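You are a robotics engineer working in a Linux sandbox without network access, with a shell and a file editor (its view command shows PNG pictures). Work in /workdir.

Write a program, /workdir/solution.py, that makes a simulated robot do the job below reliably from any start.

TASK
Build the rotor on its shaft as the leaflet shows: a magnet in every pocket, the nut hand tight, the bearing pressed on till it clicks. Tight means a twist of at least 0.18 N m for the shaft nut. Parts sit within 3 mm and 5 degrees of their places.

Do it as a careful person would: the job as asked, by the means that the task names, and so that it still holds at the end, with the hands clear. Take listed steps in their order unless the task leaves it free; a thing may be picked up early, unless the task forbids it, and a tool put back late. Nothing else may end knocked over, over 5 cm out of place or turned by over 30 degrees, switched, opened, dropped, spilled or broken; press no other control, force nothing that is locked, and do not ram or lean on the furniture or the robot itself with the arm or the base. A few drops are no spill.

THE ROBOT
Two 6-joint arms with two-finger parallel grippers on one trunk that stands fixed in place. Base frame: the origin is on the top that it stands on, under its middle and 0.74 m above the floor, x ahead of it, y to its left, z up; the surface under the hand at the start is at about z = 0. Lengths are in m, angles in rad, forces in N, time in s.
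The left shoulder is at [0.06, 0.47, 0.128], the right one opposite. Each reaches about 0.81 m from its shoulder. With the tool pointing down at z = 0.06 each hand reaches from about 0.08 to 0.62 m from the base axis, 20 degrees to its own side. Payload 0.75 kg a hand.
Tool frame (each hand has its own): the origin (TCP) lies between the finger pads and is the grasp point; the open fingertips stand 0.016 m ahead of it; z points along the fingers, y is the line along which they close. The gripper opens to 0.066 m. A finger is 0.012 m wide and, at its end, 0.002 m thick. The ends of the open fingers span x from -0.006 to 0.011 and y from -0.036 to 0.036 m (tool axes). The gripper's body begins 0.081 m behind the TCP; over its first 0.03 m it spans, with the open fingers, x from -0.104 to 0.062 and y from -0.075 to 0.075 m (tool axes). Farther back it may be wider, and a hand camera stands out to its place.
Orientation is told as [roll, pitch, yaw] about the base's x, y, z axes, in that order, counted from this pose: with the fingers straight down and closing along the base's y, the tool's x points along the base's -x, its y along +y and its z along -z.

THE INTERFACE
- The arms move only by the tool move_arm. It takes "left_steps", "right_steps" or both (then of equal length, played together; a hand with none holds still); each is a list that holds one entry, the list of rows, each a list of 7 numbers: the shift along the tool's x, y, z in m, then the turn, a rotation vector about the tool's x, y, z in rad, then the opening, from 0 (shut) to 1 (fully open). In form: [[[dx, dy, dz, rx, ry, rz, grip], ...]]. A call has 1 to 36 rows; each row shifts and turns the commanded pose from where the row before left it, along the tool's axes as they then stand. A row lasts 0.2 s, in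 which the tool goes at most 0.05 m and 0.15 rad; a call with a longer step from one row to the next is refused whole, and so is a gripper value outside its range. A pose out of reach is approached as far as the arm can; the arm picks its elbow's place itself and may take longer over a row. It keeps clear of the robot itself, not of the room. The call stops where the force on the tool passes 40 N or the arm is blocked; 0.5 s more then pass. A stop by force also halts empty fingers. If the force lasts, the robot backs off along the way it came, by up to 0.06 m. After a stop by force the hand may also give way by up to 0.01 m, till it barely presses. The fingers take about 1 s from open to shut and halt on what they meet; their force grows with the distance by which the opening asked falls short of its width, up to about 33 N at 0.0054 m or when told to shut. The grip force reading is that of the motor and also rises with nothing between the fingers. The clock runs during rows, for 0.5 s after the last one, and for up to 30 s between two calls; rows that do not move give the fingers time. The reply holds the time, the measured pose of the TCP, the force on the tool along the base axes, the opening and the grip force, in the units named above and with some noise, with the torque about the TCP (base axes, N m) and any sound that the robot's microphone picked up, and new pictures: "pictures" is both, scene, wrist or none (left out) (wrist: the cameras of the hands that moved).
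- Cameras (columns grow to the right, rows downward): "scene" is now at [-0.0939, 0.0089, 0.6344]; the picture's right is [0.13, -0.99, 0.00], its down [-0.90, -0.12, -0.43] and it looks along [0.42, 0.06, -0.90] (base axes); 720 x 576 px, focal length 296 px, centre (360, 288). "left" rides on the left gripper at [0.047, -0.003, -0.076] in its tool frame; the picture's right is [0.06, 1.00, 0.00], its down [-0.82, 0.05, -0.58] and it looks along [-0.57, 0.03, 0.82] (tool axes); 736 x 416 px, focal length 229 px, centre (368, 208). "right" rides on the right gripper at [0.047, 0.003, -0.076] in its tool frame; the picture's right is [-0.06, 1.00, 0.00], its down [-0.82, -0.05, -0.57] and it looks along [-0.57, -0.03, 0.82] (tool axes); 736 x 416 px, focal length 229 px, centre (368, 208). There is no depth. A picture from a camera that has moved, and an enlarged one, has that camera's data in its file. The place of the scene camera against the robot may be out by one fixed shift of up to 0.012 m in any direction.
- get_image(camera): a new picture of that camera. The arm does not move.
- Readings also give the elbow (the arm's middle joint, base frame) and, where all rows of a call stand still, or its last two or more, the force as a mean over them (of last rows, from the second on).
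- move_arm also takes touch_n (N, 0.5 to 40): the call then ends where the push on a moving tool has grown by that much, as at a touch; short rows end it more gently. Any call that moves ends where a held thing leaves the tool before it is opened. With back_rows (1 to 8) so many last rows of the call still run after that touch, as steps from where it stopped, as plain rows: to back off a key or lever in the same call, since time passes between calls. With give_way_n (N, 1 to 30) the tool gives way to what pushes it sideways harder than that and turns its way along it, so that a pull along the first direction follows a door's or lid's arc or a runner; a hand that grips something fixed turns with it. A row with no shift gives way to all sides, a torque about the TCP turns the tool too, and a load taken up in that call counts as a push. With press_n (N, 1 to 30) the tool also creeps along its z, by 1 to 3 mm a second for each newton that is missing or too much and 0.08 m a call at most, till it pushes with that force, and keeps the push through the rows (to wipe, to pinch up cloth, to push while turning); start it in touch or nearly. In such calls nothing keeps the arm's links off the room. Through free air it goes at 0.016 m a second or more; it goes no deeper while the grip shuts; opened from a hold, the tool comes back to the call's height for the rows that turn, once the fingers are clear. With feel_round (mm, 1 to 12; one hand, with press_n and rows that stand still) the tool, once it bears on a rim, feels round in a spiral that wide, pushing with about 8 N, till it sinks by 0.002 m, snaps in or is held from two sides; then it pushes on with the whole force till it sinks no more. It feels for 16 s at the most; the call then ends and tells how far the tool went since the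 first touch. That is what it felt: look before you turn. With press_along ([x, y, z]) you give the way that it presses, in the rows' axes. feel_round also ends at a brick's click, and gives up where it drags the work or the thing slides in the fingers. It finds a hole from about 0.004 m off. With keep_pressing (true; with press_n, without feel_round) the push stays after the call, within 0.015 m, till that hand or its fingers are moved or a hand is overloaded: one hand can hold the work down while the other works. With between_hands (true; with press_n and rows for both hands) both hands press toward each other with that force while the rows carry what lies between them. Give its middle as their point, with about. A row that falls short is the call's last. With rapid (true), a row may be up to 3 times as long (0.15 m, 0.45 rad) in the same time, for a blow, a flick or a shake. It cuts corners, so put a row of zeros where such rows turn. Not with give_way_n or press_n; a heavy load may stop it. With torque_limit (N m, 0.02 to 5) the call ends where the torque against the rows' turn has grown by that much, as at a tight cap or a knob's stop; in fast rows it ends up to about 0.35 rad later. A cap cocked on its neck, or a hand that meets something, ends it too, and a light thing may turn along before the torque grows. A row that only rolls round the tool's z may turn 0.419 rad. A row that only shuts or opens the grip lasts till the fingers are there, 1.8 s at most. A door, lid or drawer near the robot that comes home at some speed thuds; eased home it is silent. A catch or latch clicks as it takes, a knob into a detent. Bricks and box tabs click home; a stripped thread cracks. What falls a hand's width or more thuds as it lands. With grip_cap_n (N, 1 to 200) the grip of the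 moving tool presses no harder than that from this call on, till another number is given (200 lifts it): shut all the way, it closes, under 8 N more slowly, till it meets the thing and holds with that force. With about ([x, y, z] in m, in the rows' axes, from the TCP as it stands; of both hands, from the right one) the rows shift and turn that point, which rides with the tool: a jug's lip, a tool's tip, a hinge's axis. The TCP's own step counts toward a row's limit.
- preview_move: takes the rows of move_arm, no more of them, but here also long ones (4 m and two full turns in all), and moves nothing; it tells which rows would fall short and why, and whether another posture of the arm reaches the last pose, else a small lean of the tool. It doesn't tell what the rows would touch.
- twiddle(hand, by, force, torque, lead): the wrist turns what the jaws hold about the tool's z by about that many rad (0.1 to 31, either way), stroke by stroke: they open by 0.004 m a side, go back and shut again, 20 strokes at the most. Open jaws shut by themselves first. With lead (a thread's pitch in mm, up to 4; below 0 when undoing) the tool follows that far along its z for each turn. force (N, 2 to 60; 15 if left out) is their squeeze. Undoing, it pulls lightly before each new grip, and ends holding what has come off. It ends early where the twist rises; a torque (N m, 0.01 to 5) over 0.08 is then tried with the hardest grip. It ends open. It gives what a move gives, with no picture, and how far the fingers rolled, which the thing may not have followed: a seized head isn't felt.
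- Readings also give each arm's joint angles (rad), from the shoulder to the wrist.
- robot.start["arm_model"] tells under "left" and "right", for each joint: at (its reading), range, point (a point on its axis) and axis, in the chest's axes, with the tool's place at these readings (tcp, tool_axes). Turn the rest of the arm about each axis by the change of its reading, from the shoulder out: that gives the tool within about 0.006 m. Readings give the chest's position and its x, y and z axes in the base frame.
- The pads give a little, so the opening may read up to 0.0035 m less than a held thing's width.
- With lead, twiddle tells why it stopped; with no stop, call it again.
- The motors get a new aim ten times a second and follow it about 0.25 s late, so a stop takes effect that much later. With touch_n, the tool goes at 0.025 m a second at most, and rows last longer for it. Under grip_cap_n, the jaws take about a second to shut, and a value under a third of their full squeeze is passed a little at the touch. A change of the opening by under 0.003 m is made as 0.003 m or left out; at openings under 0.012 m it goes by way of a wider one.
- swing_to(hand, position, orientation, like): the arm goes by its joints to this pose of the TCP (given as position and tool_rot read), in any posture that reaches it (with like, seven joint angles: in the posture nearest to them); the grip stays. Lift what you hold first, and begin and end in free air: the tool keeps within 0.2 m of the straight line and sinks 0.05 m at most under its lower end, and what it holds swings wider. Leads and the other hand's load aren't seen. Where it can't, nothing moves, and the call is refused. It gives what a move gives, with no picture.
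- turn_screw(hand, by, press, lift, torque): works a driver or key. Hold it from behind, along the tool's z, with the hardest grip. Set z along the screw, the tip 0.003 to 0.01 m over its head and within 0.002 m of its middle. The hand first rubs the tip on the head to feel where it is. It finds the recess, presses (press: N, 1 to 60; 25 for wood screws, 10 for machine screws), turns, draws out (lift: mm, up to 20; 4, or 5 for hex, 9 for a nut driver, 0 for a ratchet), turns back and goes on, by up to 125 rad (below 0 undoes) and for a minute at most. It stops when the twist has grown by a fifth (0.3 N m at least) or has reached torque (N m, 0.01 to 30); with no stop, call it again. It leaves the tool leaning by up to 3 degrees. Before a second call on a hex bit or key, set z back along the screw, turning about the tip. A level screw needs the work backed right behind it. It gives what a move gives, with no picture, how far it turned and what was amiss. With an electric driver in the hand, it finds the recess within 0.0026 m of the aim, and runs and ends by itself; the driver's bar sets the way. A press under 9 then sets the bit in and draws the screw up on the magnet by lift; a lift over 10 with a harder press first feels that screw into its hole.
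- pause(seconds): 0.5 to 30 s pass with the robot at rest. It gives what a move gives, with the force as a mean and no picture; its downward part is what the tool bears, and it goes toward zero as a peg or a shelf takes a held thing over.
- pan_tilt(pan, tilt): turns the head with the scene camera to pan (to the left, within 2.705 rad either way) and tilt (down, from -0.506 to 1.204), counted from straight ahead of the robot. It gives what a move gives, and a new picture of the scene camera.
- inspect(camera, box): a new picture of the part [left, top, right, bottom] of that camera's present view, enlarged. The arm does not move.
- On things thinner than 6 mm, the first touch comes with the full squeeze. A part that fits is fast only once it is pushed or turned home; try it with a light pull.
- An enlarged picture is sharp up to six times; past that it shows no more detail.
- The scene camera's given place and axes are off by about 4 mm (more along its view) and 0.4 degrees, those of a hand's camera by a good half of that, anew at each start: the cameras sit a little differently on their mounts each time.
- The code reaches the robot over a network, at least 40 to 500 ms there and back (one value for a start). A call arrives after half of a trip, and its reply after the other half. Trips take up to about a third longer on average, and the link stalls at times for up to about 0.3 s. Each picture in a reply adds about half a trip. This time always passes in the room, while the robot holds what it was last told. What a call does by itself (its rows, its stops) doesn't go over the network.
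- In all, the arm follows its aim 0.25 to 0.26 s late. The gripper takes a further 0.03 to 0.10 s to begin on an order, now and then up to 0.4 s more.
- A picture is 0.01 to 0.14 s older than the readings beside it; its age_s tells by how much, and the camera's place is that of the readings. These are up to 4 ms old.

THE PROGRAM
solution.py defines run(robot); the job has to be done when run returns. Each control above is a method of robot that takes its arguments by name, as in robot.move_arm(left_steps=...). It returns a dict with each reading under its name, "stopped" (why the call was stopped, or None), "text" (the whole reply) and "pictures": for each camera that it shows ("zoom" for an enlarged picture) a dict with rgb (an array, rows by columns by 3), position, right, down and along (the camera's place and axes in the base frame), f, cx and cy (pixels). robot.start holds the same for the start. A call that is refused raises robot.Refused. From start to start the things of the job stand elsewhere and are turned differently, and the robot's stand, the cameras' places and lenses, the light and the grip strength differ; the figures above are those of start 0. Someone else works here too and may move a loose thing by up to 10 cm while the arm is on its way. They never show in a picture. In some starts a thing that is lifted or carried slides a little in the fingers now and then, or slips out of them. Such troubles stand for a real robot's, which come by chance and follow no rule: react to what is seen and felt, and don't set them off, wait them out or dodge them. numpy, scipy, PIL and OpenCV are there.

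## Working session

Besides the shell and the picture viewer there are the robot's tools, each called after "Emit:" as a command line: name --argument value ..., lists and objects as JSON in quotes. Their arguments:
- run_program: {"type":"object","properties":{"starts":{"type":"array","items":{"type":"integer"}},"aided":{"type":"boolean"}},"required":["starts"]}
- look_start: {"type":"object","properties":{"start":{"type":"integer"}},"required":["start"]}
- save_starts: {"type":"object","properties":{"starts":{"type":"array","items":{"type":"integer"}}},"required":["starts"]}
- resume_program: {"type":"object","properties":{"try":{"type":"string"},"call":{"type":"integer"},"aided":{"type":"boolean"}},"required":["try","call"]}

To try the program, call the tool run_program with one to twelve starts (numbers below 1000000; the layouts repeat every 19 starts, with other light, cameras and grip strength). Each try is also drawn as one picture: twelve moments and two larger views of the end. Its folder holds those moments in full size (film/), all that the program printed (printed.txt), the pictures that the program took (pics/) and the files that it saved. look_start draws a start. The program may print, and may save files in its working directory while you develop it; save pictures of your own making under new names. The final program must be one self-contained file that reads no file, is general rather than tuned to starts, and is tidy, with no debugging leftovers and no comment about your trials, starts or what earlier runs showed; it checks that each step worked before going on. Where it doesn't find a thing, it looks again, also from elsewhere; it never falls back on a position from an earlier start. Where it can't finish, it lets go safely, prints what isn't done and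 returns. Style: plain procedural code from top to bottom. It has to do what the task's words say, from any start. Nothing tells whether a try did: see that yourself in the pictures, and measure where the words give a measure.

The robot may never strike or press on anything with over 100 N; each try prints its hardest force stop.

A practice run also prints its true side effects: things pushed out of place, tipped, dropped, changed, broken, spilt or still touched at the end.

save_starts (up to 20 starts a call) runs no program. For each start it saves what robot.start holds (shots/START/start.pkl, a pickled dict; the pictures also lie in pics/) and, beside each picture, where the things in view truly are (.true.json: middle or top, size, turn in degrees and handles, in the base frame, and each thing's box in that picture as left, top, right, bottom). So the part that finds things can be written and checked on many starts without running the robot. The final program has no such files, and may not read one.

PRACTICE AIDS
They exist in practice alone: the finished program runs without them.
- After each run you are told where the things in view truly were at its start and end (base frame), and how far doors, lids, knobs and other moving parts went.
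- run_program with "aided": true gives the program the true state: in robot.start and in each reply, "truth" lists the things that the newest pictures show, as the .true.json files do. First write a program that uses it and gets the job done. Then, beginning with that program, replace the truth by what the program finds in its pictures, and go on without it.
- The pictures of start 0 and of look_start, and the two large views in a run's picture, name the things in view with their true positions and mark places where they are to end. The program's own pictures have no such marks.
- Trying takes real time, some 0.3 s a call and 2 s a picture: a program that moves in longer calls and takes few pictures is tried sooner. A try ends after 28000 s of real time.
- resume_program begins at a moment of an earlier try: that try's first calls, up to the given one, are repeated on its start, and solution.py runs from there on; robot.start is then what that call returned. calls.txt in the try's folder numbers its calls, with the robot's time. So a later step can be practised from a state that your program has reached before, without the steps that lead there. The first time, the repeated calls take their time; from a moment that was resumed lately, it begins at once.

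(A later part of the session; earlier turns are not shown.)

```bash
cd /workdir; cat dev/p9_a_astray.py dev/p9_z_run.py; cat tmp/drop.py
```

```text
# ---------------------------------------------------------------- parts that have been moved or dropped


def survey(job):
    """Looks at the table from the head, with the arms out of the way."""
    for arm in job.arms:
        park(arm)
    job.robot.pan_tilt(pan=job.head[0], tilt=job.head[1])
    return scene_view(job.robot)


def new_things(job):
    """The places where the head's view differs from its first one, other than by what the work explains."""
    for solid in job.homes + loose_solids(job) + job.built:
        hide(job.view, solid, 7)
    points = grid(0.5, 0.002) + (0.2, 0, 0.006)
    side = int(np.sqrt(len(points)))
    first, now = (sample(view.image, project(view, points).reshape(side, side, 2)) for view in (job.first_view, job.view))
    change = cv2.blur(norm(now - first * np.median(now / (first + 1e-6), (0, 1))).astype(np.float32), (3, 3)).ravel()
    new = (change > 14) & in_sight(job.view, project(job.view, points))
    count, labels = cv2.connectedComponents(cv2.dilate(new.reshape(side, side).astype(np.uint8), np.ones((5, 5))))
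    blobs = [points[new & (labels.ravel() == k)] for k in range(1, count)]
    return [blob.mean(0) * (1, 1, 0) for blob in blobs if len(blob) > 8]


def viewpoints(job, centre, height):
    """The hand that is best placed to look at the centre, and two poses for it that look from different sides.
    No poses if there is no room for them."""
    solids, options = obstacles(job), []
    for arm, yaw in product(job.arms, np.arange(0, 360, 30) * DEG):
        T = hand_pose(centre + rz(yaw) @ (-0.035, 0, height), yaw)
        past_rotor = np.linspace(centre + 0.005 * UP, apply(T, arm.mount[:3, 3]), 30)[5:]
        blocked = min(clearance(solids, past_rotor) - 0.015, 0) * (centre[2] < COLLAR - 0.005)
        T = within_reach(arm, T) if spare_reach(arm, T) > -0.06 else T
        if room(arm, T, FULL_GAP, solids) > -0.005:
            options.append((merit(room(arm, T, FULL_GAP, solids)) + 0.3 * blocked + 0.002 * (arm is job.last), arm, yaw, T))
    pairs = [(min(a[0], b[0]) + 0.3 * a[0] + 0.02 * (50 * DEG < abs(wrap(a[2] - b[2])) < 130 * DEG), a[1], [a[3], b[3]])
             for a, b in permutations(options, 2) if a[1] is b[1]]
    return max(pairs, key=lambda pair: pair[0], default=(0, None, []))[1:]


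def resting(part, centre, leaning, spin):
    """Poses that differ by a turn about the vertical, with the part's middle over the centre and its lowest point as high."""
    turns = [0] if leaning == 0 and part.name not in ("magnet", "nut") else range(0, 360, 10)
    poses = [pose(axes=rz(a * DEG) @ rot((0, leaning * DEG, 0)) @ rz(spin * DEG)) @ pose(-part.height / 2 * UP) for a in turns]
    return [shifted(T, centre - apply(T, part.solid)[:, 2].min() * UP) for T in poses]


def lies_flat(P):
    return np.abs(P[2, :3]).max() > np.cos(5 * DEG)


def guesses(views, part, centre, half, heights):
    """The part's likeliest pose for each of the ways in which it may lean."""
    edges, pixel = thinned(ANY_WAY[part.name], 90), 0.0018 if half < 0.05 else 0.0025
    spins = {"magnet": range(0, 180, 30 if half < 0.05 else 90), "nut": (0, 30)}.get(part.name, (0,))
    return [best_places(views, resting(part, centre, leaning, spin), edges, grid(half, pixel, heights), pixel)[0]
            for leaning, spin in [(0, 0), *product(range(15, 91, 15) if half < 0.05 else (90,), spins)]]


def aligned(view, part, P):
    """The view, with its camera shifted by the few millimetres that put the part at P."""
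    seen = best_places(view, [P], thinned(ANY_WAY[part.name], 90), grid(0.004, 0.001), 0.0012)[0]
    return SimpleNamespace(**dict(vars(view), camera=P @ inv(seen) @ view.camera))


def plainness(view, P):
    """Whether the faces of a magnet at this pose look right: without edges on them, the upper one not yellow."""
    faces = placed(P, MAGNET_FACES)
    red, _, blue = sample(view.image, project(view, faces[faces[:, 8] > faces[:, 8].max() - 0.01, :3])[None])[0].T
    pixels = project(view, faces[np.sum(faces[:, 6:9] * unit(view.camera[:3, 3] - faces[:, :3]), 1) > 0.25, :3])[None]
    slopes = np.hypot(*(norm(sample(view.image, pixels + step) - sample(view.image, pixels - step)) for step in np.eye(2)))
    return np.clip(1.25 - 1.5 * np.mean(slopes > 10), 0, 1) * (np.median(red / blue) < 1.22)


def likeness(view, part, P):
    """How surely the view shows the part at about this pose."""
    edges = ANY_WAY[part.name]
    P = fit(view, P, edges, (1.5, 1.5, 1.5, 1, 1, 1.5), (1.5, 1, 0.6, 0.5))
    return certainty(view, P, edges) * (plainness(view, P) if part is A_MAGNET else coloured_like(view, part, P))


def plausibility(job, part, P):
    """Falls with each grip that has failed at this place, and where a magnet would float or be sunk in anything but a slot."""
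    untried = 0.7 ** sum(norm(apply(P, part.height / 2 * UP) - place) < 0.008 for place, _ in job.failed)
    if part is not A_MAGNET:
        return untried
    points = apply(P, MAGNET_FACES[:, :3])
    outside_slots = points[points[:, 2] > A_TRAY.height] if abs(P[2, 2]) > 0.9 else points
    solids = [ConvexHull(solid - 0.05 * UP * (solid[:, 2:] == 0)).equations for solid in fixtures(job) + job.built + loose_solids(job)]
    gap = min(points[:, 2].min(), clearance(solids, outside_slots))
    return untried * np.exp(-(max(abs(gap) - 0.0025, 0) / 0.007) ** 2)


def identify(job, part, views, centre, half, heights):
    """A certainty and the pose of the part in these views. It counts in a pose's favour
    if it lies flat, and if the views agree on it as they are."""
    results = []
    for guess in guesses(views, part, centre, half, heights):
        tilt_doubt = 1 if lies_flat(guess) else 8
        for trust, pair in ((1, views), (0.9, [aligned(view, part, guess) for view in views])):
            P = fit(pair, guess, ANY_WAY[part.name], (3, 3, 3, tilt_doubt, tilt_doubt, 8), (3, 2, 1.5, 1, 0.7))
            shares = [likeness(view, part, P) for view in pair]
            results.append(((sum(shares) + min(shares)) / 3 * trust * plausibility(job, part, P) * (1 if lies_flat(P) else 0.82), P))
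    share, P = max(results, key=lambda entry: entry[0])
    log('look_for', part.name, centre / MM, half, '%.2f' % share, xyh(P), (apply(P, part.height / 2 * UP) / MM).round(), truth_of(part, P))  #D
    return share, P if P[2, 2] >= 0 else P @ pose(part.height * UP, rot((np.pi, 0, 0)))


def look_for(job, part, centre, half, heights=(0, 0.003, 0.013)):
    """Looks from two sides for the part, however it lies, within half of the centre. Gives a certainty and its pose."""
    arm, poses = viewpoints(job, centre, 0.06 + max(heights) + max(half, part.height))
    if not poses:
        return 0, pose()
    use(job, arm)
    arm.opening, views = FULL_GAP, []
    for T in poses:
        if not gets_to(arm, T):
            arm.barred.append(T)
            return look_for(job, part, centre, half, heights)
        command(arm, [])
        views.append(hand_view(arm, centre + (np.median(heights) + 0.013) * UP, half + part.radius + 0.012))
        for solid in loose_solids(job) + job.built * int(centre[2] == 0):
            hide(views[-1], solid, 3)
    return identify(job, part, views, centre, half, heights)


def places_to_look(job, part, near, seat):
    """Where the part may be, the likeliest places first: centre, half width and heights of each."""
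    def by_distance(places):
        return sorted((place * (1, 1, 0) for place in places if 0.14 < min(norm(place - arm.points[0]) for arm in job.arms) < 0.66),
                      key=lambda place: norm(place - near))

    if part is A_MAGNET:
        on_stand = job.stand[:3, 3] + STACK_TOP * UP, 0.025, (-0.008, 0)
    else:
        on_stand = seat[:3, 3], 0.009, np.arange(0, SHAFT_TIP - seat[2, 3], 0.012)
    if near[2] > COLLAR and norm(near[:2] - seat[:2, 3]) < 0.05:
        yield on_stand
    elif near[2] < 0.05:
        yield near * (1, 1, 0), 0.025
    job.view = survey(job)
    for solid in loose_solids(job) + job.built:
        hide(job.view, solid)
    alike = [] if part is A_MAGNET else locate(job.view, part, CELLS, CELL / 2, 0.002, 3)
    likely = [P[:3, 3] for share, P in alike if share > 0.7 and coloured_like(job.view, part, P)]
    changed = new_things(job)
    log('new things', np.round(np.array(by_distance(changed)) / MM).tolist(), 'near', near / MM, ['%.2f %s' % (s, xyh(P)[:2]) for s, P in alike])  #D
    seen = []
    for places in (likely, changed + [near], [P[:3, 3] for _, P in alike], [home.mean(0) for home in job.homes]):
        for place in by_distance(places)[:7]:
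            if all(norm(place - other) > 0.012 for other in seen):
                seen.append(place)
                yield place, 0.025
    yield on_stand
    for cell in by_distance(CELLS):
        yield cell, CELL / 2


def search(job, part, near, seat):
    """The pose of the part that was last near there. A doubtful sighting counts only
    if it is off the rotor and no better one turns up."""
    best = 0, None
    for looks, place in enumerate(places_to_look(job, part, near, seat)):
        share, P = look_for(job, part, *place)
        if share > max(best[0], 0.5 * on_rotor(job, P)):
            best = share, P
        if best[0] > max(0.37, 0.54 - 0.012 * looks):
            return best[1]
    raise Trouble("the %s is not to be seen where a hand can get it" % part.name)


def fetch(job, part, P):
    """Grips the part as it lies and puts it on a bare place, upright if it can.
    Gives its pose then, or None if no hand gets hold of it."""
    plan = plan_fetch(job, part, P)
    arm, T, edges, middle = plan.arm, plan.tool, ANY_WAY[part.name], part.height / 2 * UP
    log('fetch', arm.name, '%.3f' % plan.worth, xyh(T), '%.1f' % (plan.gap / MM), plan.sets_up, xyh(pose(axes=plan.turn @ P[:3, :3])))  #D
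    job.failed.append((apply(P, middle), T[:3, 1]))
    if plan.worth < -0.015:
        return None
    use(job, arm)
    arm.opening = plan.gap
    arrived = gets_to(arm, shifted(T, -0.055 * T[:3, 2]))
    for back, doubt in ((0.055, 0.012), (0.025, 0.004)):
        if arrived:
            move(arm, shifted(T, -back * T[:3, 2]), 0.01)
            settle(arm, shifted(T, -back * T[:3, 2]), (1.5, 2, 1), 3)
        if not is_at(arm, shifted(T, -back * T[:3, 2]), 0.01):
            arm.barred.append(T)
            return fetch(job, part, P)
        view = hand_view(arm, apply(P, middle), max(part.radius, part.height / 2) + doubt)
        seen = best_places(view, [P], thinned(edges, 110), grid(doubt, 0.001, (-0.002, 0, 0.002)), 0.001)[0]
        seen = fit(view, seen, edges, (3, 3, 1, 1.5, 1.5, 3), (1.5, 1, 0.6, 0.5))
        log('again', '%.2f' % certainty(view, seen, edges), (difference(seen, P) / U).round(1), truth_of(part, seen))  #D
        if certainty(view, seen, edges) > 0.35:
            shift = apply(seen, middle) - apply(P, middle)
            T, P = shifted(T, shift), shifted(P, shift)
    if touch_down(arm, T, T[:3, 2], 0.008):
        move(arm, shifted(arm.tool, 0.001 * UP), learn=False)
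    set_opening(arm, 0)
    state(arm, 'shut', T)  #D
    held = inv(arm.tool) @ P
    held[1, 3] -= apply(held, middle)[1]
    if arm.gap < 0.002 or not lifts(arm):
        let_go(arm, plan.gap)
        return None
    job.failed.clear()
    return put_down(job, arm, part, held, plan.turn @ P[:3, :3], plan.gap)


def recover(job, part, near, seat):
    """Finds the part that was last near there, and sees to it that it stands upright and free on the table."""
    for _ in range(8):
        P = seen = search(job, part, near, seat)
        upright = levelled(part, P)
        elsewhere = norm(upright[:3, 3] - near) > 0.025
        cramped = max(rooms(job, arm, part, upright, 0.025).max() for arm in job.arms) < ENOUGH
        try:
            if lean(P) > 3 * DEG or P[2, 3] > 0.007 or cramped or not elsewhere:
                P = fetch(job, part, P)
        except Slipped:
            log('SLIPPED in fetch', xyh(job.last.tool))  #D
            near = job.last.tool[:3, 3]
            let_go(job.last, FULL_GAP if job.last.tool[2, 3] > 0.1 else open_for(part))
            continue
        if P is None:
            near = apply(seen, part.height / 2 * UP)
        elif abs(P[2, 2]) < 0.9:
            near = apply(P, part.height / 2 * UP)
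        else:
            job.lying[part.name].append(levelled(part, P))
            return
    raise Trouble("the %s cannot be stood up" % part.name)


# ---------------------------------------------------------------- the job


HEAD_POSES = [(0.0, 1.15), (0.35, 1.0), (-0.35, 1.0)]  # pan, tilt
WANTED = [(A_STAND, 1, 0), (A_TRAY, 1, 0), (A_DISC, 2, PEG), (A_STACK, 1, 0), (A_BEARING, 1, 0), (A_NUT, 1, 0)]  # how many, how high


def find_things(job):
    """Finds the things on the table, with the head turned another way if some aren't seen.
    Loose parts that are still missing are searched for with the hands' cameras when their turn comes."""
    found = {part.name: [] for part, _, _ in WANTED}
    for job.head in HEAD_POSES:
        job.first_view = job.view = survey(job)
        job.sheets = hide_sheets(job.view)
        for part, count, rest in WANTED:
            found[part.name] = max(find_in_scene(job.view, part, count, rest), found[part.name], key=len)
        if all(len(found[part.name]) == count for part, count, _ in WANTED):
            break
    if not found["stand"] or not found["tray"]:
        raise Trouble("the shaft's stand or the magnets' tray is not to be seen")
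    job.stand, job.tray = (pose(T[:3, 3] * (1, 1, 0), rz(heading(T))) for T in found["stand"] + found["tray"])
    job.lying = dict(found, magnet=[job.tray @ T for T in TRAY_SLOTS])
    job.pegs = [P[:3, 3] * (1, 1, 0) for P in job.lying["disc"]]
    job.homes = loose_solids(job)
    job.built = [apply(job.stand, cylinder(*size)) for size in STAND_SOLIDS]


def prepare(job):
    """Finds the things, calibrates both arms on the stand, and sees where the shaft's key is."""
    find_things(job)
    views = []
    for arm in job.arms[::-1]:
        use(job, arm)
        views += calibrate(arm, job.stand)
    job.stand = face_key(job.stand, views)


def bring(job, part, place):
    """Takes a part of this kind to its place on the stand."""
    seat = job.stand @ place
    astray = None
    for _ in range(12):
        if astray is not None or not job.lying[part.name]:
            recover(job, part, job.stand[:3, 3] if astray is None else astray, seat)
        arm, P, at_once = choose(job, part, seat)
        use(job, arm)
        astray = None
        if not go_over(job, arm, part, P, seat):
            continue
        try:
            held = take(job, arm, part, P, seat)
            if held is None:
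                let_go(arm, open_for(part))
                astray = P[:3, 3]
            elif not at_once:
                relay(job, arm, part, held)
            else:
                (drop_in if part is A_MAGNET else slide_on)(job, arm, part, held, turn_seat(job, arm, part, held, seat))
                if is_seated(job, arm, part, seat):
                    break
                astray = arm.tool[:3, 3]
        except Slipped:
            log('SLIPPED', xyh(arm.tool))  #D
            astray = arm.tool[:3, 3]
            let_go(arm, open_for(part))
            if norm(astray[:2] - seat[:2, 3]) < 0.02 and is_seated(job, arm, part, seat):
                break
    else:
        raise Trouble("the %s does not get to its place" % part.name)
    job.built.append(apply(seat, part.solid))


STEPS = [("first disc", bring, A_DISC, pose(COLLAR * UP)),
         ("stack", bring, A_STACK, pose(STACK_FOOT * UP)),
         *(("magnet %d" % (k + 1), bring, A_MAGNET, pose(STACK_FOOT * UP) @ pocket) for k, pocket in enumerate(POCKETS)),
         ("second disc", bring, A_DISC, pose(STACK_TOP * UP)),
         ("nut", bring, A_NUT, pose(THREAD_START * UP)),
         ("tightening the nut", screw_down),
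         ("bearing", bring, A_BEARING, pose(BEARING_CATCH * UP)),
         ("pressing the bearing", press_home)]


def build(job):
    while job.steps:
        _, action, *details = job.steps[0]
        log('=====', job.steps[0][0], 'checkpoint', DBG.n); checkpoint(job)  #D
        action(job, *details)
        job.steps.pop(0)
    for arm in job.arms:
        park(arm)


def set_down(job, arm):
    """Lowers what the hand still holds onto a bare place, unless it is on the shaft."""
    on_shaft = norm(arm.tool[:2, 3] - job.stand[:2, 3]) < 0.03 and arm.tool[2, 3] < SHAFT_TIP + TIPS
    for spot in [] if on_shaft else free_spots(job, arm.tool[:3, 3])[:1]:
        T = pose(spot + 0.05 * UP, arm.tool[:3, :3])
        travel(arm, shifted(T, 0.02 * UP))
        touch_down(arm, T, -UP, 0.045)


def withdraw(job, arm):
    """Lets go as gently as may be and takes the hand away."""
    failures = Trouble, Slipped, job.robot.Refused
    if arm.opening == 0 and arm.gap > 0.002:
        with suppress(*failures):
            set_down(job, arm)
    with suppress(*failures):
        let_go(arm, min(arm.gap + 0.012, FULL_GAP))
        park(arm)


def run(robot):
    arms = [make_arm(robot, name) for name in ("left", "right")]
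    job = SimpleNamespace(robot=robot, arms=arms, last=None, failed=[], steps=list(STEPS))
    try:
        prepare(job)
        build(job)
    except (Trouble, Slipped, robot.Refused) as trouble:
        log('TROUBLE', repr(trouble), traceback.format_exc())  #D
        print("Not done:", ", ".join(step[0] for step in job.steps), "-", str(trouble) or "a part has slipped")
        for arm in sorted(arms, key=lambda arm: arm is not job.last):
            withdraw(job, arm)
import traceback
def build(job):
    rng = np.random.default_rng(int(abs(job.lying['stack'][0][0, 3]) * 1e6) + SEED)
    for name in ORDER:
        part = [p for p in LOOSE if p.name == name][0]
        seat = job.stand @ pose(COLLAR * UP)
        log('=====', 'drop', name, 'checkpoint', DBG.n); checkpoint(job)
        try:
            P = job.lying[name][-1 if name != 'magnet' else rng.integers(len(job.lying[name]))]
            arm = max(job.arms, key=lambda a: rooms(job, a, part, P, 0.025).max())
            use(job, arm)
            try:
                go_over(job, arm, part, P, seat); held = take(job, arm, part, P, seat)
                if held is None:
                    log('NOT TAKEN'); let_go(arm, open_for(part)); near = P[:3, 3]
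                else:
                    s = rng.uniform(-0.4, 0.85)
                    goal = arm.tool[:3, 3] + max(s, 0) * (seat[:3, 3] - arm.tool[:3, 3]) + np.r_[rng.normal(0, 0.012, 2), 0]
                    goal[2] = CRUISE if s > 0 else rng.uniform(0.08, CRUISE)
                    travel(arm, within_reach(arm, pose(goal, rot(np.r_[rng.normal(0, 0.06, 2), 0]) @ arm.tool[:3, :3])))
                    set_opening(arm, open_for(part)); raise Slipped
            except Slipped:
                near = arm.tool[:3, 3]; let_go(arm, open_for(part))
            log('DROPPED', near / MM); t0, n0 = DBG.t, DBG.n
            recover(job, part, near, seat)
            log('RECOVERED', xyh(job.lying[name][-1]), truth_of(part, job.lying[name][-1]), DBG.t - t0, DBG.n - n0); print(name, 'ok', DBG.n - n0, end='; ')
        except Exception as e:
            log('FAILED', traceback.format_exc()); print(name, 'FAILED', e, end='; '); break
```

```bash
cd /workdir; cat dev/p8_mount.py dev/p1_geom.py
```

```text
# ---------------------------------------------------------------- mounting


def wiggle(arm, T, radius, twist):
    """Presses toward the pose while circling round it and twisting to and fro."""
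    path = []
    for s in np.linspace(0, 1, 24):
        a, r = 6 * np.pi * s, radius * min(1, 0.25 + s, 8 * (1 - s))
        path.append(joints_for(arm, nudged(T, np.array([r * np.cos(a), r * np.sin(a), 0, 0, 0, twist * np.sin(5 * np.pi * s)]))))
    drive(arm, path, learn=False)


def lower(arm, held, seat, step, wiggles):
    """Takes the held part down to the seat, wiggling it where it catches. Gives how far above the seat it stays."""
    tries, height = 0, (arm.tool @ held)[2, 3]
    while height > seat[2, 3] + 0.0012:
        goal = max(min(seat[2, 3] - 0.0005, height - 0.003), height - step)
        move(arm, at_height(seat, goal) @ inv(held), 0.003, learn=False, rest=3)
        state(arm, 'lower %.1f' % (goal / MM), at_height(seat, goal) @ inv(held))  #D
        before, height = height, (arm.tool @ held)[2, 3]
        if height > seat[2, 3] + 0.0012 and before - height < 0.4 * (before - goal):
            if tries == wiggles or height < seat[2, 3] + 0.0025:
                break
            tries += 1
            wiggle(arm, at_height(seat, height - 0.005) @ inv(held), (0.8 + 0.6 * tries) * MM, (0.5 + tries) * DEG)
            state(arm, 'wiggled', at_height(seat, height - 0.005) @ inv(held))  #D
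            height = (arm.tool @ held)[2, 3]
    log('reached', '%.1f' % (height / MM))  #D
    return height - seat[2, 3]


def turn_seat(job, arm, part, held, seat):
    """Of the seat's equal turns, the one that leaves the hand the most room."""
    solids = obstacles(job, seat)
    options = [seat] if part.name in KEYWAYS else turned(seat, grasp_turns(part) / DEG)

    def worth(S):
        tool = S @ inv(held)
        camera_outside = (S[:3, 3] - job.stand[:3, 3])[:2] @ tool[:2, 0] > 0.01
        return merit(room(arm, tool, open_for(part), solids)) + 0.02 * camera_outside

    return max(options, key=worth)


def slide_on(job, arm, part, held, seat):
    """Brings the part over the shaft's tip, takes it down as far as it goes, and lets go."""
    travel(arm, at_height(seat, SHAFT_TIP + 0.018) @ inv(held))
    held = see_held(arm, part, held)
    glide(arm, at_height(seat, SHAFT_TIP + 0.004) @ inv(held), 1)
    glide(arm, at_height(seat, 0.112 if part is A_BEARING else 0.101) @ inv(held), 0.6)
    state(arm, 'over', at_height(seat, 0.101) @ inv(held))  #D
    lower(arm, held, seat, 0.006, 4)
    let_go(arm, open_for(part))


def see_stack(job, arm, held=None):
    """The hand's view of the mounted stack, and the stack's pose in it."""
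    stack = at_height(job.stand, STACK_FOOT)
    view = hand_view(arm, stack[:3, 3] + 0.025 * UP, 0.035)
    if held is not None:
        hide(view, apply(arm.tool @ held, A_MAGNET.solid), 5)
    hide(view, apply(job.stand, cylinder(8.3, 81, 122)), 3)
    T = fit(view, stack, STACK, (1.5, 1.5, 0.5, 0.2, 0.2, 3), (2, 1.5, 1, 0.6, 0.5, 0.4))
    log('stack', '%.2f' % support(view, T, STACK)[0], xyh(T), truth_of(A_STACK, T))  #D
    return view, T if support(view, T, STACK)[0] > 0.6 else stack


def drop_in(job, arm, part, held, seat):
    """Sets the magnet into its pocket and lets go. Where it misses the pocket, it tries a little to the side."""
    in_stack = inv(at_height(job.stand, STACK_FOOT)) @ seat
    travel(arm, at_height(seat, STACK_TOP + 0.02) @ inv(held))
    for x, y in [(0, 0), (0, 0), (0.8, 0), (-0.8, 0), (0, 0.6), (0, -0.6), (1.6, 0), (-1.6, 0), (2.4, 0), (-2.4, 0)]:
        held = see_held(arm, part, held)
        pocket = see_stack(job, arm, held)[1] @ in_stack @ pose((x * MM, y * MM, 0))
        glide(arm, at_height(pocket, STACK_TOP + 0.002) @ inv(held), 0.5)
        state(arm, 'over', at_height(pocket, STACK_TOP + 0.002) @ inv(held))  #D
        if lower(arm, held, at_height(pocket, STACK_TOP - 0.01), 0.005, 1) < 0.005:
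            let_go(arm, open_for(part))
            return
        move(arm, at_height(seat, STACK_TOP + 0.02) @ inv(held), 0.005)
    relay(job, arm, part, held)


def see_on_shaft(job, arm, part, low, high):
    """The part's pose, if it is on the shaft between these heights."""
    view = hand_view(arm, job.stand[:3, 3] + (low + high + part.height) / 2 * UP, part.radius + 0.008 + (high - low) / 4)
    hide(view, apply(job.stand, cylinder(6.3, min((high + part.height) / MM, 112), 122)), 3)
    edges = NUT_CROWN if part is A_NUT else part.outline
    poses = turned(job.stand, np.arange(0, part.period or 1, 4))
    T = closest_fit(view, poses, edges, grid(0.002, 0.001, np.arange(low, high, MM)), (1, 1, 1.5, 0.3, 0.3, 5))
    hide(view, apply(job.stand, cylinder(8.3 if T[2, 3] < 0.085 else 6.3, (T[2, 3] + part.height) / MM, 122)), 3)
    log('on shaft', part.name, '%.2f %.2f' % (closeness(view, T, edges), support(view, T, edges)[0]), xyh(T), truth_of(part, T))  #D
    return T if closeness(view, T, edges) > 0.42 and coloured_like(view, part, T) else None


def pocket_is_filled(job, arm, seat):
    """A magnet's end is as light as the stack's top, an empty pocket is dark. Nor may the magnet stand out."""
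    view, stack = see_stack(job, arm)
    pocket = stack @ inv(at_height(job.stand, STACK_FOOT)) @ seat
    inside, around = (np.median(sample(view.image, project(view, apply(pocket, cuboid(xs, np.arange(-6, 7), [32])))[None]))
                      for xs in ((-1.5, 0, 1.5), (-4.2, 4)))
    scores = [closeness(view, shifted(pocket, z * MM * UP), MAGNET_END) for z in range(25)]
    log('pocket', '%.0f %.0f' % (inside, around), '%.2f %.2f' % (max(scores[:4]), max(scores[4:])), np.argmax(scores))  #D
    return inside > 0.7 * around and max(scores[4:]) < max(max(scores[:4]) + 0.2, 0.7)


def is_seated(job, arm, part, seat):
    """Looks from above whether the part is in its place."""
    if part is A_MAGNET:
        return pocket_is_filled(job, arm, seat)
    P = see_on_shaft(job, arm, part, seat[2, 3] - 0.002, 0.112)
    return P is not None and P[2, 3] < seat[2, 3] + 0.004


# ---------------------------------------------------------------- tightening the nut and pressing the bearing

TIGHT = 0.32  # N m, leaving the joint's friction and a margin over the 0.18 that is asked


def twist(arm):
    return arm.reply[arm.name + "_ft_torque"][2]


def rolled(arm, T, angle):
    """The pose, turned about its own z so that the last joint reads this angle."""
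    return T @ pose(axes=rz(angle - joints_for(arm, T)[5]))


def roll_range(job, arm):
    """The widest range of the last joint in which the hand has room to turn on the nut."""
    solids, start = obstacles(job, at_height(job.stand, NUT_SEAT)), over_shaft(job, NUT_SEAT)
    angles = np.arange(-165, 166, 5) * DEG
    free = [min(room(arm, T, open_for(A_NUT), solids), spare_reach(arm, at_height(T, 0.14))) > ENOUGH
            for T in (rolled(arm, start, angle) for angle in angles)]
    ends = np.flatnonzero(np.diff(np.r_[False, free, False])).reshape(-1, 2)
    first, last = ends[np.diff(ends).argmax()] if len(ends) else (0, 1)
    return angles[first], angles[last - 1]


def over_shaft(job, z):
    """The tool's pose with its fingertips at this height on the shaft's axis."""
    return hand_pose(job.stand[:3, 3] + (z + TIPS) * UP, 0)


def grip_nut(job, arm, z, low):
    """Grips the nut, whose underside is near z, by its flats, with the last joint as near to low as may be.
    Gives the tool's pose for that grip, and the nut's height as this hand sees it."""
    nut = see_on_shaft(job, arm, A_NUT, z - 0.004, z + 0.005)
    flats = arm.joints[5]
    if nut is not None:
        z, flats = (z + nut[2, 3]) / 2, joints_for(arm, hand_pose(nut[:3, 3], heading(nut)))[5]
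    grasp = rolled(arm, over_shaft(job, z + 0.0035), low + (flats - low) % (60 * DEG))
    move(arm, at_height(grasp, max(arm.tool[2, 3] - 0.001, grasp[2, 3])), learn=False)
    if arm.tool[2, 3] > grasp[2, 3] + 0.003:
        glide(arm, grasp, 0)
    settle(arm, grasp, (1.5, 1.5, 2), 6)
    set_opening(arm, 0)
    state(arm, 'gripped', grasp)  #D
    return grasp, z


def tighten(arm, T, high):
    """Turns on in small steps as long as the nut resists. Tells whether it is tight."""
    goal = arm.joints[5]
    for step in range(30):
        goal += 0.03
        if goal > high + 0.1 or not holds(arm, A_NUT) or step > 3 and twist(arm) < 0.09:
            return False
        drive(arm, [joints_for(arm, rolled(arm, T, goal))], rest=3, learn=False)
        log('tighten', 'j6 %.1f' % (arm.joints[5] / DEG), twist(arm), arm.gap)  #D
        if twist(arm) > TIGHT or twist(arm) > 0.8 * TIGHT and arm.gap > A_NUT.width - 0.0003:
            return True
    return False


def turn_nut(arm, grasp, high, press, stride):
    """One stroke on the gripped nut, pressing so far (m) beyond the thread's lead. Tells whether the nut is tight."""
    first = arm.joints[5]
    while arm.joints[5] < high - 0.15 and holds(arm, A_NUT):
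        start = arm.joints[5]
        path = [joints_for(arm, rolled(arm, shifted(grasp, -(press + PITCH * (a - first) / (2 * np.pi)) * UP), a))
                for a in np.arange(start, high, stride)[1:34]]
        free = drive(arm, path, learn=False, torque_limit=0.16) and twist(arm) < 0.12
        state(arm, 'turned %.0f twist %.2f' % ((arm.joints[5] - start) / DEG, twist(arm)), true_pose(arm, path[-1]))  #D
        if not free and tighten(arm, shifted(grasp, -PITCH * (arm.joints[5] - first) / (2 * np.pi) * UP), high):
            return True
        if arm.joints[5] < start + 0.02:
            break
    return False


def screw_down(job):
    """Runs the nut down stroke by stroke and tightens it."""
    arm = max(job.arms, key=lambda arm: np.ptp(roll_range(job, arm)) + 50 * min(spare_reach(arm, over_shaft(job, 0.1)), 0.06) + (arm is job.last))
    low, high = roll_range(job, arm)
    log('screw', arm.name, [np.array(roll_range(job, a)) / DEG for a in job.arms])  #D
    use(job, arm)
    arm.opening, z, left = open_for(A_NUT), THREAD_START, THREAD_START - NUT_SEAT
    if norm(arm.tool[:2, 3] - job.stand[:2, 3]) > 0.02:
        travel(arm, rolled(arm, over_shaft(job, 0.135), low))
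    for stroke in range(int(80 / max(high - low - 30 * DEG, 0.5))):
        grasp, z = grip_nut(job, arm, z, low)
        first = arm.joints[5]
        try:
            tight = turn_nut(arm, grasp, high, 0.002 * (stroke == 0), 0.14 if left > 0.002 else 0.06)
        except Slipped:
            tight = False
        lead = PITCH * (arm.joints[5] - first) / (2 * np.pi)
        z, left = z - lead, left - lead
        log('stroke', stroke, 'z %.1f left %.1f' % (z / MM, left / MM))  #D
        relax(arm)
        set_opening(arm, open_for(A_NUT))
        if tight:
            let_go(arm, open_for(A_NUT))
            if z > NUT_SEAT + 0.004:
                raise Trouble("the nut binds before it is down")
            return
    raise Trouble("the nut does not get tight")


def press_home(job):
    """Presses on the bearing's inner ring with the fingertips, harder and harder, till it clicks."""
    on_top = over_shaft(job, BEARING_CATCH + A_BEARING.height)
    solids = obstacles(job, at_height(job.stand, BEARING_SEAT))
    options = [(arm, T @ pose((-0.0035, 0, 0))) for arm in job.arms for T in turned(on_top, range(0, 360, 20))]
    arm, T = max(options, key=lambda pair: merit(room(*pair, 0.044, solids)) + 0.01 * (pair[0] is job.last) - 0.002 * abs(roll(*pair) - pair[0].joints[5]))
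    use(job, arm)
    for _ in range(3):
        travel(arm, shifted(T, 0.02 * UP))
        set_opening(arm, 0.0145)
        settle(arm, shifted(T, 0.02 * UP), (1, 2, 1), 4)
        glide(arm, shifted(T, 0.002 * UP), 0.6)
        clicked = False
        for force in range(6, 35, 4):
            pressed = push(arm, T, force)
            state(arm, 'push %d' % force, T)  #D
            clicked = "snap" in arm.reply["text"] or "click" in arm.reply["text"]
            if clicked or not pressed:
                break
        let_go(arm, 0.0145)
        set_opening(arm, open_for(A_BEARING))
        P = see_on_shaft(job, arm, A_BEARING, BEARING_SEAT - 0.002, 0.112)
        if clicked or P is not None and P[2, 3] < (BEARING_SEAT + BEARING_CATCH) / 2 - 0.0003:
            return
    raise Trouble("the bearing does not click")


"""Builds the rotor: disc, stack, six magnets, disc, nut, bearing."""
from contextlib import suppress
from itertools import permutations, product
from types import SimpleNamespace

import cv2
import numpy as np
from scipy.optimize import least_squares
from scipy.spatial import ConvexHull
from scipy.spatial.transform import Rotation


class Trouble(Exception):
    """Something that keeps the job from being finished."""


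class Slipped(Exception):
    """The part has left the fingers."""


# ---------------------------------------------------------------- geometry
# A pose is a 4 x 4 matrix. A part's frame has its origin in the middle of its underside.

MM = 0.001
DEG = np.pi / 180
UP = np.array([0.0, 0.0, 1.0])
FINGERS_DOWN = np.diag([-1.0, 1.0, -1.0])
FULL_GAP = 0.066
TIPS = 0.0163  # from the TCP on to the fingertips
WRIST = 0.2  # from the TCP back to the wrist
STRETCH = 0.6  # the farthest that the wrist goes from the shoulder
CRUISE = 0.175  # the TCP's height on the way, clear of the shaft with any part in the hand


def rot(vector):
    return Rotation.from_rotvec(vector).as_matrix()


def rotvec(matrix):
    return Rotation.from_matrix(matrix[:3, :3]).as_rotvec()


def rz(angle):
    c, s = np.cos(angle), np.sin(angle)
    return np.array([[c, -s, 0], [s, c, 0], [0, 0, 1.0]])


def pose(position=(0, 0, 0), axes=np.eye(3)):
    T = np.eye(4)
    T[:3, :3], T[:3, 3] = axes, position
    return T


def inv(T):
    return pose(-T[:3, :3].T @ T[:3, 3], T[:3, :3].T)


def apply(T, points):
    return np.asarray(points) @ T[:3, :3].T + T[:3, 3]


def shifted(T, shift):
    return pose(T[:3, 3] + shift, T[:3, :3])


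def nudged(T, change):
    """The pose shifted by change[:3] and turned about its own origin by change[3:]."""
    return pose(T[:3, 3] + change[:3], rot(change[3:]) @ T[:3, :3])


def difference(A, B):
    """The change that nudges B onto A."""
    return np.r_[A[:3, 3] - B[:3, 3], rotvec(A[:3, :3] @ B[:3, :3].T)]


def heading(T):
    return np.arctan2(T[1, 0] - T[0, 1], T[0, 0] + T[1, 1])


def lean(T):
    return np.arccos(np.clip(T[2, 2], -1, 1))


def wrap(angle, period=2 * np.pi):
    return (angle + period / 2) % period - period / 2


def norm(vectors):
    return np.linalg.norm(vectors, axis=-1)


def unit(vectors):
    return vectors / np.maximum(norm(vectors), 1e-12)[..., None]


def grid(half, step, heights=(0.0,)):
    """Shifts that fill a level square."""
    line = np.arange(-round(half / step), round(half / step) + 1) * step
    return np.stack(np.meshgrid(line, line, heights), -1).reshape(-1, 3)


# The part of the table that is searched, in square cells.
CELL = 0.16
CELLS = np.array([(x, y, 0) for x in np.arange(-0.04, 0.5, CELL) for y in np.arange(-0.4, 0.41, CELL)])
```

```bash
cd /workdir; for s in 70 74 78; do echo "### $s"; grep -E 'DROPPED|RECOVERED|fetch|put at|SLIPPED|FAILED|look_for|>>|new things|=====|Trouble' runs/035_start$s/log.txt | cut -c1-230 | tail -32; done
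```

```text
### 70
[301   537s] look_for magnet [ 118.1  -252.28    0.  ] 0.025 0.13 [ 132.9 -244.8   11.6 -161.1   28. ] [ 126. -247.   26.] TRUE [ 128 -240   20] -90.0
[312   564s] look_for magnet [  62.12 -302.3     0.  ] 0.025 0.24 [  88.4 -331.5    5.9  -23.4   78.8] [  73. -330.    9.] TRUE [  72 -290   20] -90.0
[322   595s] look_for magnet [ 118.12 -302.28    0.  ] 0.025 0.25 [  96.8 -329.7   14.2   30.3   78.9] [ 112. -328.   17.] TRUE [ 128 -290   20] -90.0
[332   620s] look_for magnet [ 201.49 -294.88    0.  ] 0.025 0.11 [ 167.5 -310.7    4.    59.8   32.9] [ 176. -310.   17.] TRUE [ 128 -290   20] -90.0
[332   620s] fetch right -0.012 [  59.5 -127.6   24.5    0.   180. ] 42.8 False [   0.     0.     0.  -110.1   71.1]
[360   679s] look_for magnet [  58.01 -120.31    0.  ] 0.025 0.32 [  78.2 -115.8    4.7 -110.5   92.6] [  62. -116.    4.] TRUE [ 20 -63   3] 143.0 tilt 90
[370   693s] new things [[8.0, -74.0, 0.0], [191.0, 11.0, 0.0], [58.0, 72.0, 0.0], [283.0, 291.0, 0.0]] near [  58.01 -120.31   14.16] []
[379   710s] look_for magnet [  58.01 -120.31    0.  ] 0.025 0.35 [  77.  -115.8    4.2 -108.9   90.1] [  61. -116.    4.] TRUE [ 20 -63   3] 143.0 tilt 90
[389   732s] look_for magnet [191.25  11.25   0.  ] 0.025 0.13 [198.4  31.7   9.  100.3  90. ] [214.  35.   9.] TRUE [ 20 -63   3] 143.0 tilt 90
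[400   760s] look_for magnet [57.68 72.18  0.  ] 0.025 0.34 [ 72.6  64.7   8.7 -38.1  80.8] [57. 64. 11.] TRUE [ 20 -63   3] 143.0 tilt 90
[411   788s] look_for magnet [  62.09 -202.3     0.  ] 0.025 0.26 [  80.6 -173.4   18.2 -102.3   44.9] [  72. -181.   30.] TRUE [ 128 -190   20] -90.0
[421   809s] look_for magnet [ 118.09 -202.28    0.  ] 0.025 0.26 [  90.5 -175.8   17.   141.7   54.2] [ 103. -179.   26.] TRUE [ 128 -190   20] -90.0
[431   839s] look_for magnet [  62.1 -252.3    0. ] 0.025 0.11 [  50.8 -254.3   -1.7 -171.2   27.1] [  44. -256.   13.] TRUE [  72 -240   20] -90.0
[441   864s] look_for magnet [ 118.1  -252.28    0.  ] 0.025 0.14 [ 136.2 -253.     6.1  114.3   91.7] [ 139. -237.    6.] TRUE [ 128 -240   20] -90.0
[452   890s] look_for magnet [  62.12 -302.3     0.  ] 0.025 0.28 [  57.4 -329.7    9.8   21.6   85.7] [  73. -329.   11.] TRUE [  72 -290   20] -90.0
[462   921s] look_for magnet [ 118.12 -302.28    0.  ] 0.025 0.19 [ 120.3 -330.6    7.4  -31.9   71.9] [ 105. -328.   12.] TRUE [ 128 -290   20] -90.0
[472   947s] look_for magnet [ 89.16 -60.11  81.7 ] 0.025 0.31 [ 69.2 -51.3  85.8  49.8  22.6] [ 74. -56. 101.] TRUE [ 20 -63   3] 143.0 tilt 90
[481   964s] look_for magnet [120. -80.   0.] 0.08 0.26 [ 110.7 -107.2   11.7    0.7   90. ] [ 127. -107.   12.] TRUE [ 128 -190   20] -90.0
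[491   983s] look_for magnet [ 120. -240.    0.] 0.08 0.19 [ 128.3 -170.6    9.6  179.8   89.7] [ 112. -171.   10.] TRUE [ 128 -190   20] -90.0
[501   999s] look_for magnet [ -40. -240.    0.] 0.08 0.02 [  38.5 -212.6   16.3   90.1   89.9] [  38. -197.   16.] TRUE [  72 -240   20] -90.0
[512  1020s] look_for magnet [120.  80.   0.] 0.08 0.13 [  72.2   89.6    9.6 -176.3    2.7] [73. 90. 26.] TRUE [ 20 -63   3] 143.0 tilt 90
[523  1041s] look_for magnet [280. -80.   0.] 0.08 0.11 [333.  -61.   14.3 171.9  90. ] [335. -45.  14.] TRUE [ 128 -190   20] -90.0
[533  1057s] look_for magnet [ 280. -240.    0.] 0.08 0.06 [ 323.8 -239.9   17.6  111.5   90.5] [ 339. -234.   17.] TRUE [ 128 -240   20] -90.0
[543  1072s] look_for magnet [280.  80.   0.] 0.08 0.07 [333.8  17.9   9.9 177.5   0.8] [334.  18.  26.] TRUE [ 128 -190   20] -90.0
[553  1090s] look_for magnet [ 280. -400.    0.] 0.08 0.10 [ 222.2 -385.7   10.2  127.2   90.1] [ 235. -376.   10.] TRUE [ 128 -290   20] -90.0
[564  1106s] look_for magnet [120. 240.   0.] 0.08 0.15 [192.7 303.7  -0.4  70.8   0.5] [193. 304.  16.] TRUE [ 20 -63   3] 143.0 tilt 90
[574  1126s] look_for magnet [-40. 240.   0.] 0.08 0.09 [ 20.7 174.7   7.2 165.4  90.3] [ 25. 190.   7.] TRUE [ 20 -63   3] 143.0 tilt 90
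[585  1148s] look_for magnet [280. 240.   0.] 0.08 0.21 [313.9 189.7   8.3 -77.3  90. ] [298. 186.   8.] TRUE [ 20 -63   3] 143.0 tilt 90
[596  1168s] look_for magnet [ 440. -400.    0.] 0.08 0.06 [ 406.3 -388.4   -0.6    4.8    0.1] [ 406. -388.   15.] TRUE [ 128 -290   20] -90.0
[596  1168s] FAILED Traceback (most recent call last):
    raise Trouble("the %s is not to be seen where a hand can get it" % part.name)
<run_path>.Trouble: the magnet is not to be seen where a hand can get it
### 74
[ 30    49s] ===== drop disc checkpoint 30
[ 46    73s]    >> move_arm ['heard: thud']
[ 49    77s] DROPPED [173.2  106.76 174.71]
[ 58    82s] new things [[167.0, 102.0, 0.0]] near [173.2  106.76 174.71] ['1.00 [173.  101.6]', '0.26 [ 418.3 -283.6]', '0.00 [180. 256.]']
[ 67   100s] look_for disc [173.05 101.59  -0.  ] 0.025 0.87 [172.1 101.2   1.3  -0.1   3.6] [172. 101.   4.] TRUE [167  93   5] -122.0 tilt 5
[ 67   100s] fetch left 0.047 [173.3 104.3  16.1   0.  180. ] 66.0 True [ 0.   0.   0.  -0.1  3.6]
[ 84   131s] put at [ 83.8  96.7  18.    6.5 179.8] [ 80.2  96.1   1.7 -60.1   3.6]
[ 96   157s] RECOVERED [ 80.9  96.8   1.7 -59.9   0. ] TRUE [75 89  3] 178.0 79.80000000000001 47
[ 96   157s] ===== drop stack checkpoint 96
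[117   188s]    >> move_arm ['heard: thud']
[120   192s] DROPPED [262.26 138.44 174.42]
[129   197s] new things [[279.0, 177.0, 0.0], [155.0, 133.0, 0.0], [270.0, 261.0, 0.0], [56.0, 80.0, 0.0]] near [262.26 138.44 174.42] ['0.29 [ 506.8 -107. ]', '0.28 [510.8 -57.9]', '0.25 [515.1 -13. ]']
[138   216s] look_for stack [262.26 138.44   0.  ] 0.025 0.25 [280.5 162.6  -2.1  -0.3   1. ] [280. 163.  14.] TRUE [270 170  27] 156.0 tilt 90
[148   233s] look_for stack [278.53 177.29   0.  ] 0.025 0.87 [ 281.4  191.2   27.1 -114.2   89.9] [275. 177.  27.] TRUE [270 170  27] 156.0 tilt 90
[148   233s] fetch left 0.037 [272.7 172.   36.7  65.8 133. ] 66.0 True [   0.     0.     0.  -114.2    0. ]
[168   272s] put at [252.5 123.2  16.3  35.8 137. ] [ 248.   120.     0.  -144.2    0. ]
[180   329s] RECOVERED [ 248.2  118.3    0.2 -143.9    0. ] TRUE [243 111  16] 124.0 136.4 60
[180   329s] ===== drop nut checkpoint 180
[196   353s]    >> move_arm ['heard: thud']
[199   357s] DROPPED [244.11  18.42 175.44]
[205   367s] look_for nut [204.25   7.34  43.7 ] 0.009 0.53 [ 204.7    7.7   56.  -125.1   88.5] [202.   4.  56.] TRUE [241  13  17] 125.0
[214   373s] new things [[247.0, 30.0, 0.0], [240.0, 107.0, 0.0], [151.0, 135.0, 0.0], [56.0, 79.0, 0.0], [273.0, 256.0, 0.0]] near [244.11  18.42 175.44] ['0.77 [ 484.4 -191.3]', '0.63 [ 413.3 -287.1]', '0.39 [497.8  39.9]']
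[214   373s] fetch left 0.051 [ 205.1    8.2   65.7 -124.8  133. ] 36.1 True [  0.    0.    0.   54.9 180. ]
[231   413s]    >> move_arm ['stopped in row 6 (left hand): the force on the tool passed its limit at 48 N (the readings are from after the stop); the commanded pose is now the measured one']
[231   413s] FAILED Traceback (most recent call last):
    P = fetch(job, part, P)
  File "solution.py", line 1724, in fetch
    raise Trouble("there is no room to put the %s down" % part.name)
<run_path>.Trouble: there is no room to put the nut down
### 78
[ 30    45s] ===== drop disc checkpoint 30
[ 48    70s]    >> move_arm ['heard: thud']
[ 51    74s] DROPPED [ 99.24 228.06 134.07]
[ 61    80s] new things [[117.0, 203.0, 0.0], [34.0, 303.0, 0.0]] near [ 99.24 228.06 134.07] ['0.82 [ 35.8 307.6]', '0.36 [435.9 -46.3]', '0.31 [ 402.6 -158.4]']
[ 71   107s] look_for disc [ 35.79 307.64  -0.  ] 0.025 0.76 [ 34.9 307.5  -1.7  -0.    0.2] [ 35. 308.   1.] TRUE [ 37 322   3] 147.0 tilt 180
[ 71   107s] RECOVERED [ 34.9 307.5  -1.7  -0.    0. ] TRUE [ 37 322   3] 147.0 tilt 180 33.400000000000006 20
[ 71   107s] ===== drop stack checkpoint 71
[ 78   120s] DROPPED [248.17 248.54  -2.78]
[ 88   139s] look_for stack [248.17 248.54  -0.  ] 0.025 0.09 [263.2 237.7  42.3 -50.8  89.9] [273. 225.  42.] TRUE [269 168  16] 144.0
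[ 98   146s] new things [[236.0, 245.0, 0.0], [269.0, 152.0, 0.0], [117.0, 202.0, 0.0], [41.0, 278.0, 0.0]] near [248.17 248.54  -2.78] ['0.99 [267.6 152.5]', '0.30 [475.8  60.7]', '0.24 [475.8 132.6]']
[107   163s] look_for stack [267.56 152.53  -0.  ] 0.025 0.93 [268.2 153.3   1.7  -0.    0.4] [268. 153.  18.] TRUE [269 168  16] 144.0
[107   163s] RECOVERED [268.3 153.4   1.7  -0.    0. ] TRUE [269 168  16] 144.0 42.30000000000001 29
[107   163s] ===== drop nut checkpoint 107
[127   195s]    >> move_arm ['heard: thud']
[130   199s] DROPPED [134.97 -90.56 174.51]
[139   204s] new things [[210.0, -120.0, 0.0], [111.0, -211.0, 0.0], [253.0, 138.0, 0.0], [118.0, 202.0, 0.0], [236.0, 248.0, 0.0], [41.0, 279.0, 0.0]] near [134.97 -90.56 174.51] ['0.75 [461.4 -48.3]', '0.71 [497.9  76.6]', '0.69
[148   221s] look_for nut [134.97 -90.56   0.  ] 0.025 0.28 [ 116.7  -83.7   14.1 -158.8   62.9] [113. -84.  16.] TRUE [ 205 -105   14] 157.0 tilt 90
[158   240s] look_for nut [ 209.91 -120.06    0.  ] 0.025 0.71 [ 206.1 -115.8   14.4 -110.5   89.4] [ 204. -120.   14.] TRUE [ 205 -105   14] 157.0 tilt 90
[158   240s] fetch right 0.009 [ 207.6 -121.3   24.8    0.   180. ] 21.3 False [   0.     0.     0.  -110.5   89.4]
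[178   273s] put at [247.4 -67.6  18.2 -36.5 179.7] [243.5 -72.6  13.9   9.5  89.4]
[200   317s] look_for nut [248.99 -69.93   0.  ] 0.025 0.61 [ 253.7  -73.    13.  -145.7   89.1] [249. -74.  13.] TRUE [250 -59  12] -82.0 tilt 90
[200   317s] fetch left 0.032 [244.1 -74.2  22.7   7.3 133. ] 39.7 True [   0.     0.     0.  -145.8    0. ]
[223   358s] FAILED Traceback (most recent call last):
    P = fetch(job, part, P)
  File "solution.py", line 1724, in fetch
    raise Trouble("there is no room to put the %s down" % part.name)
<run_path>.Trouble: there is no room to put the nut down
```

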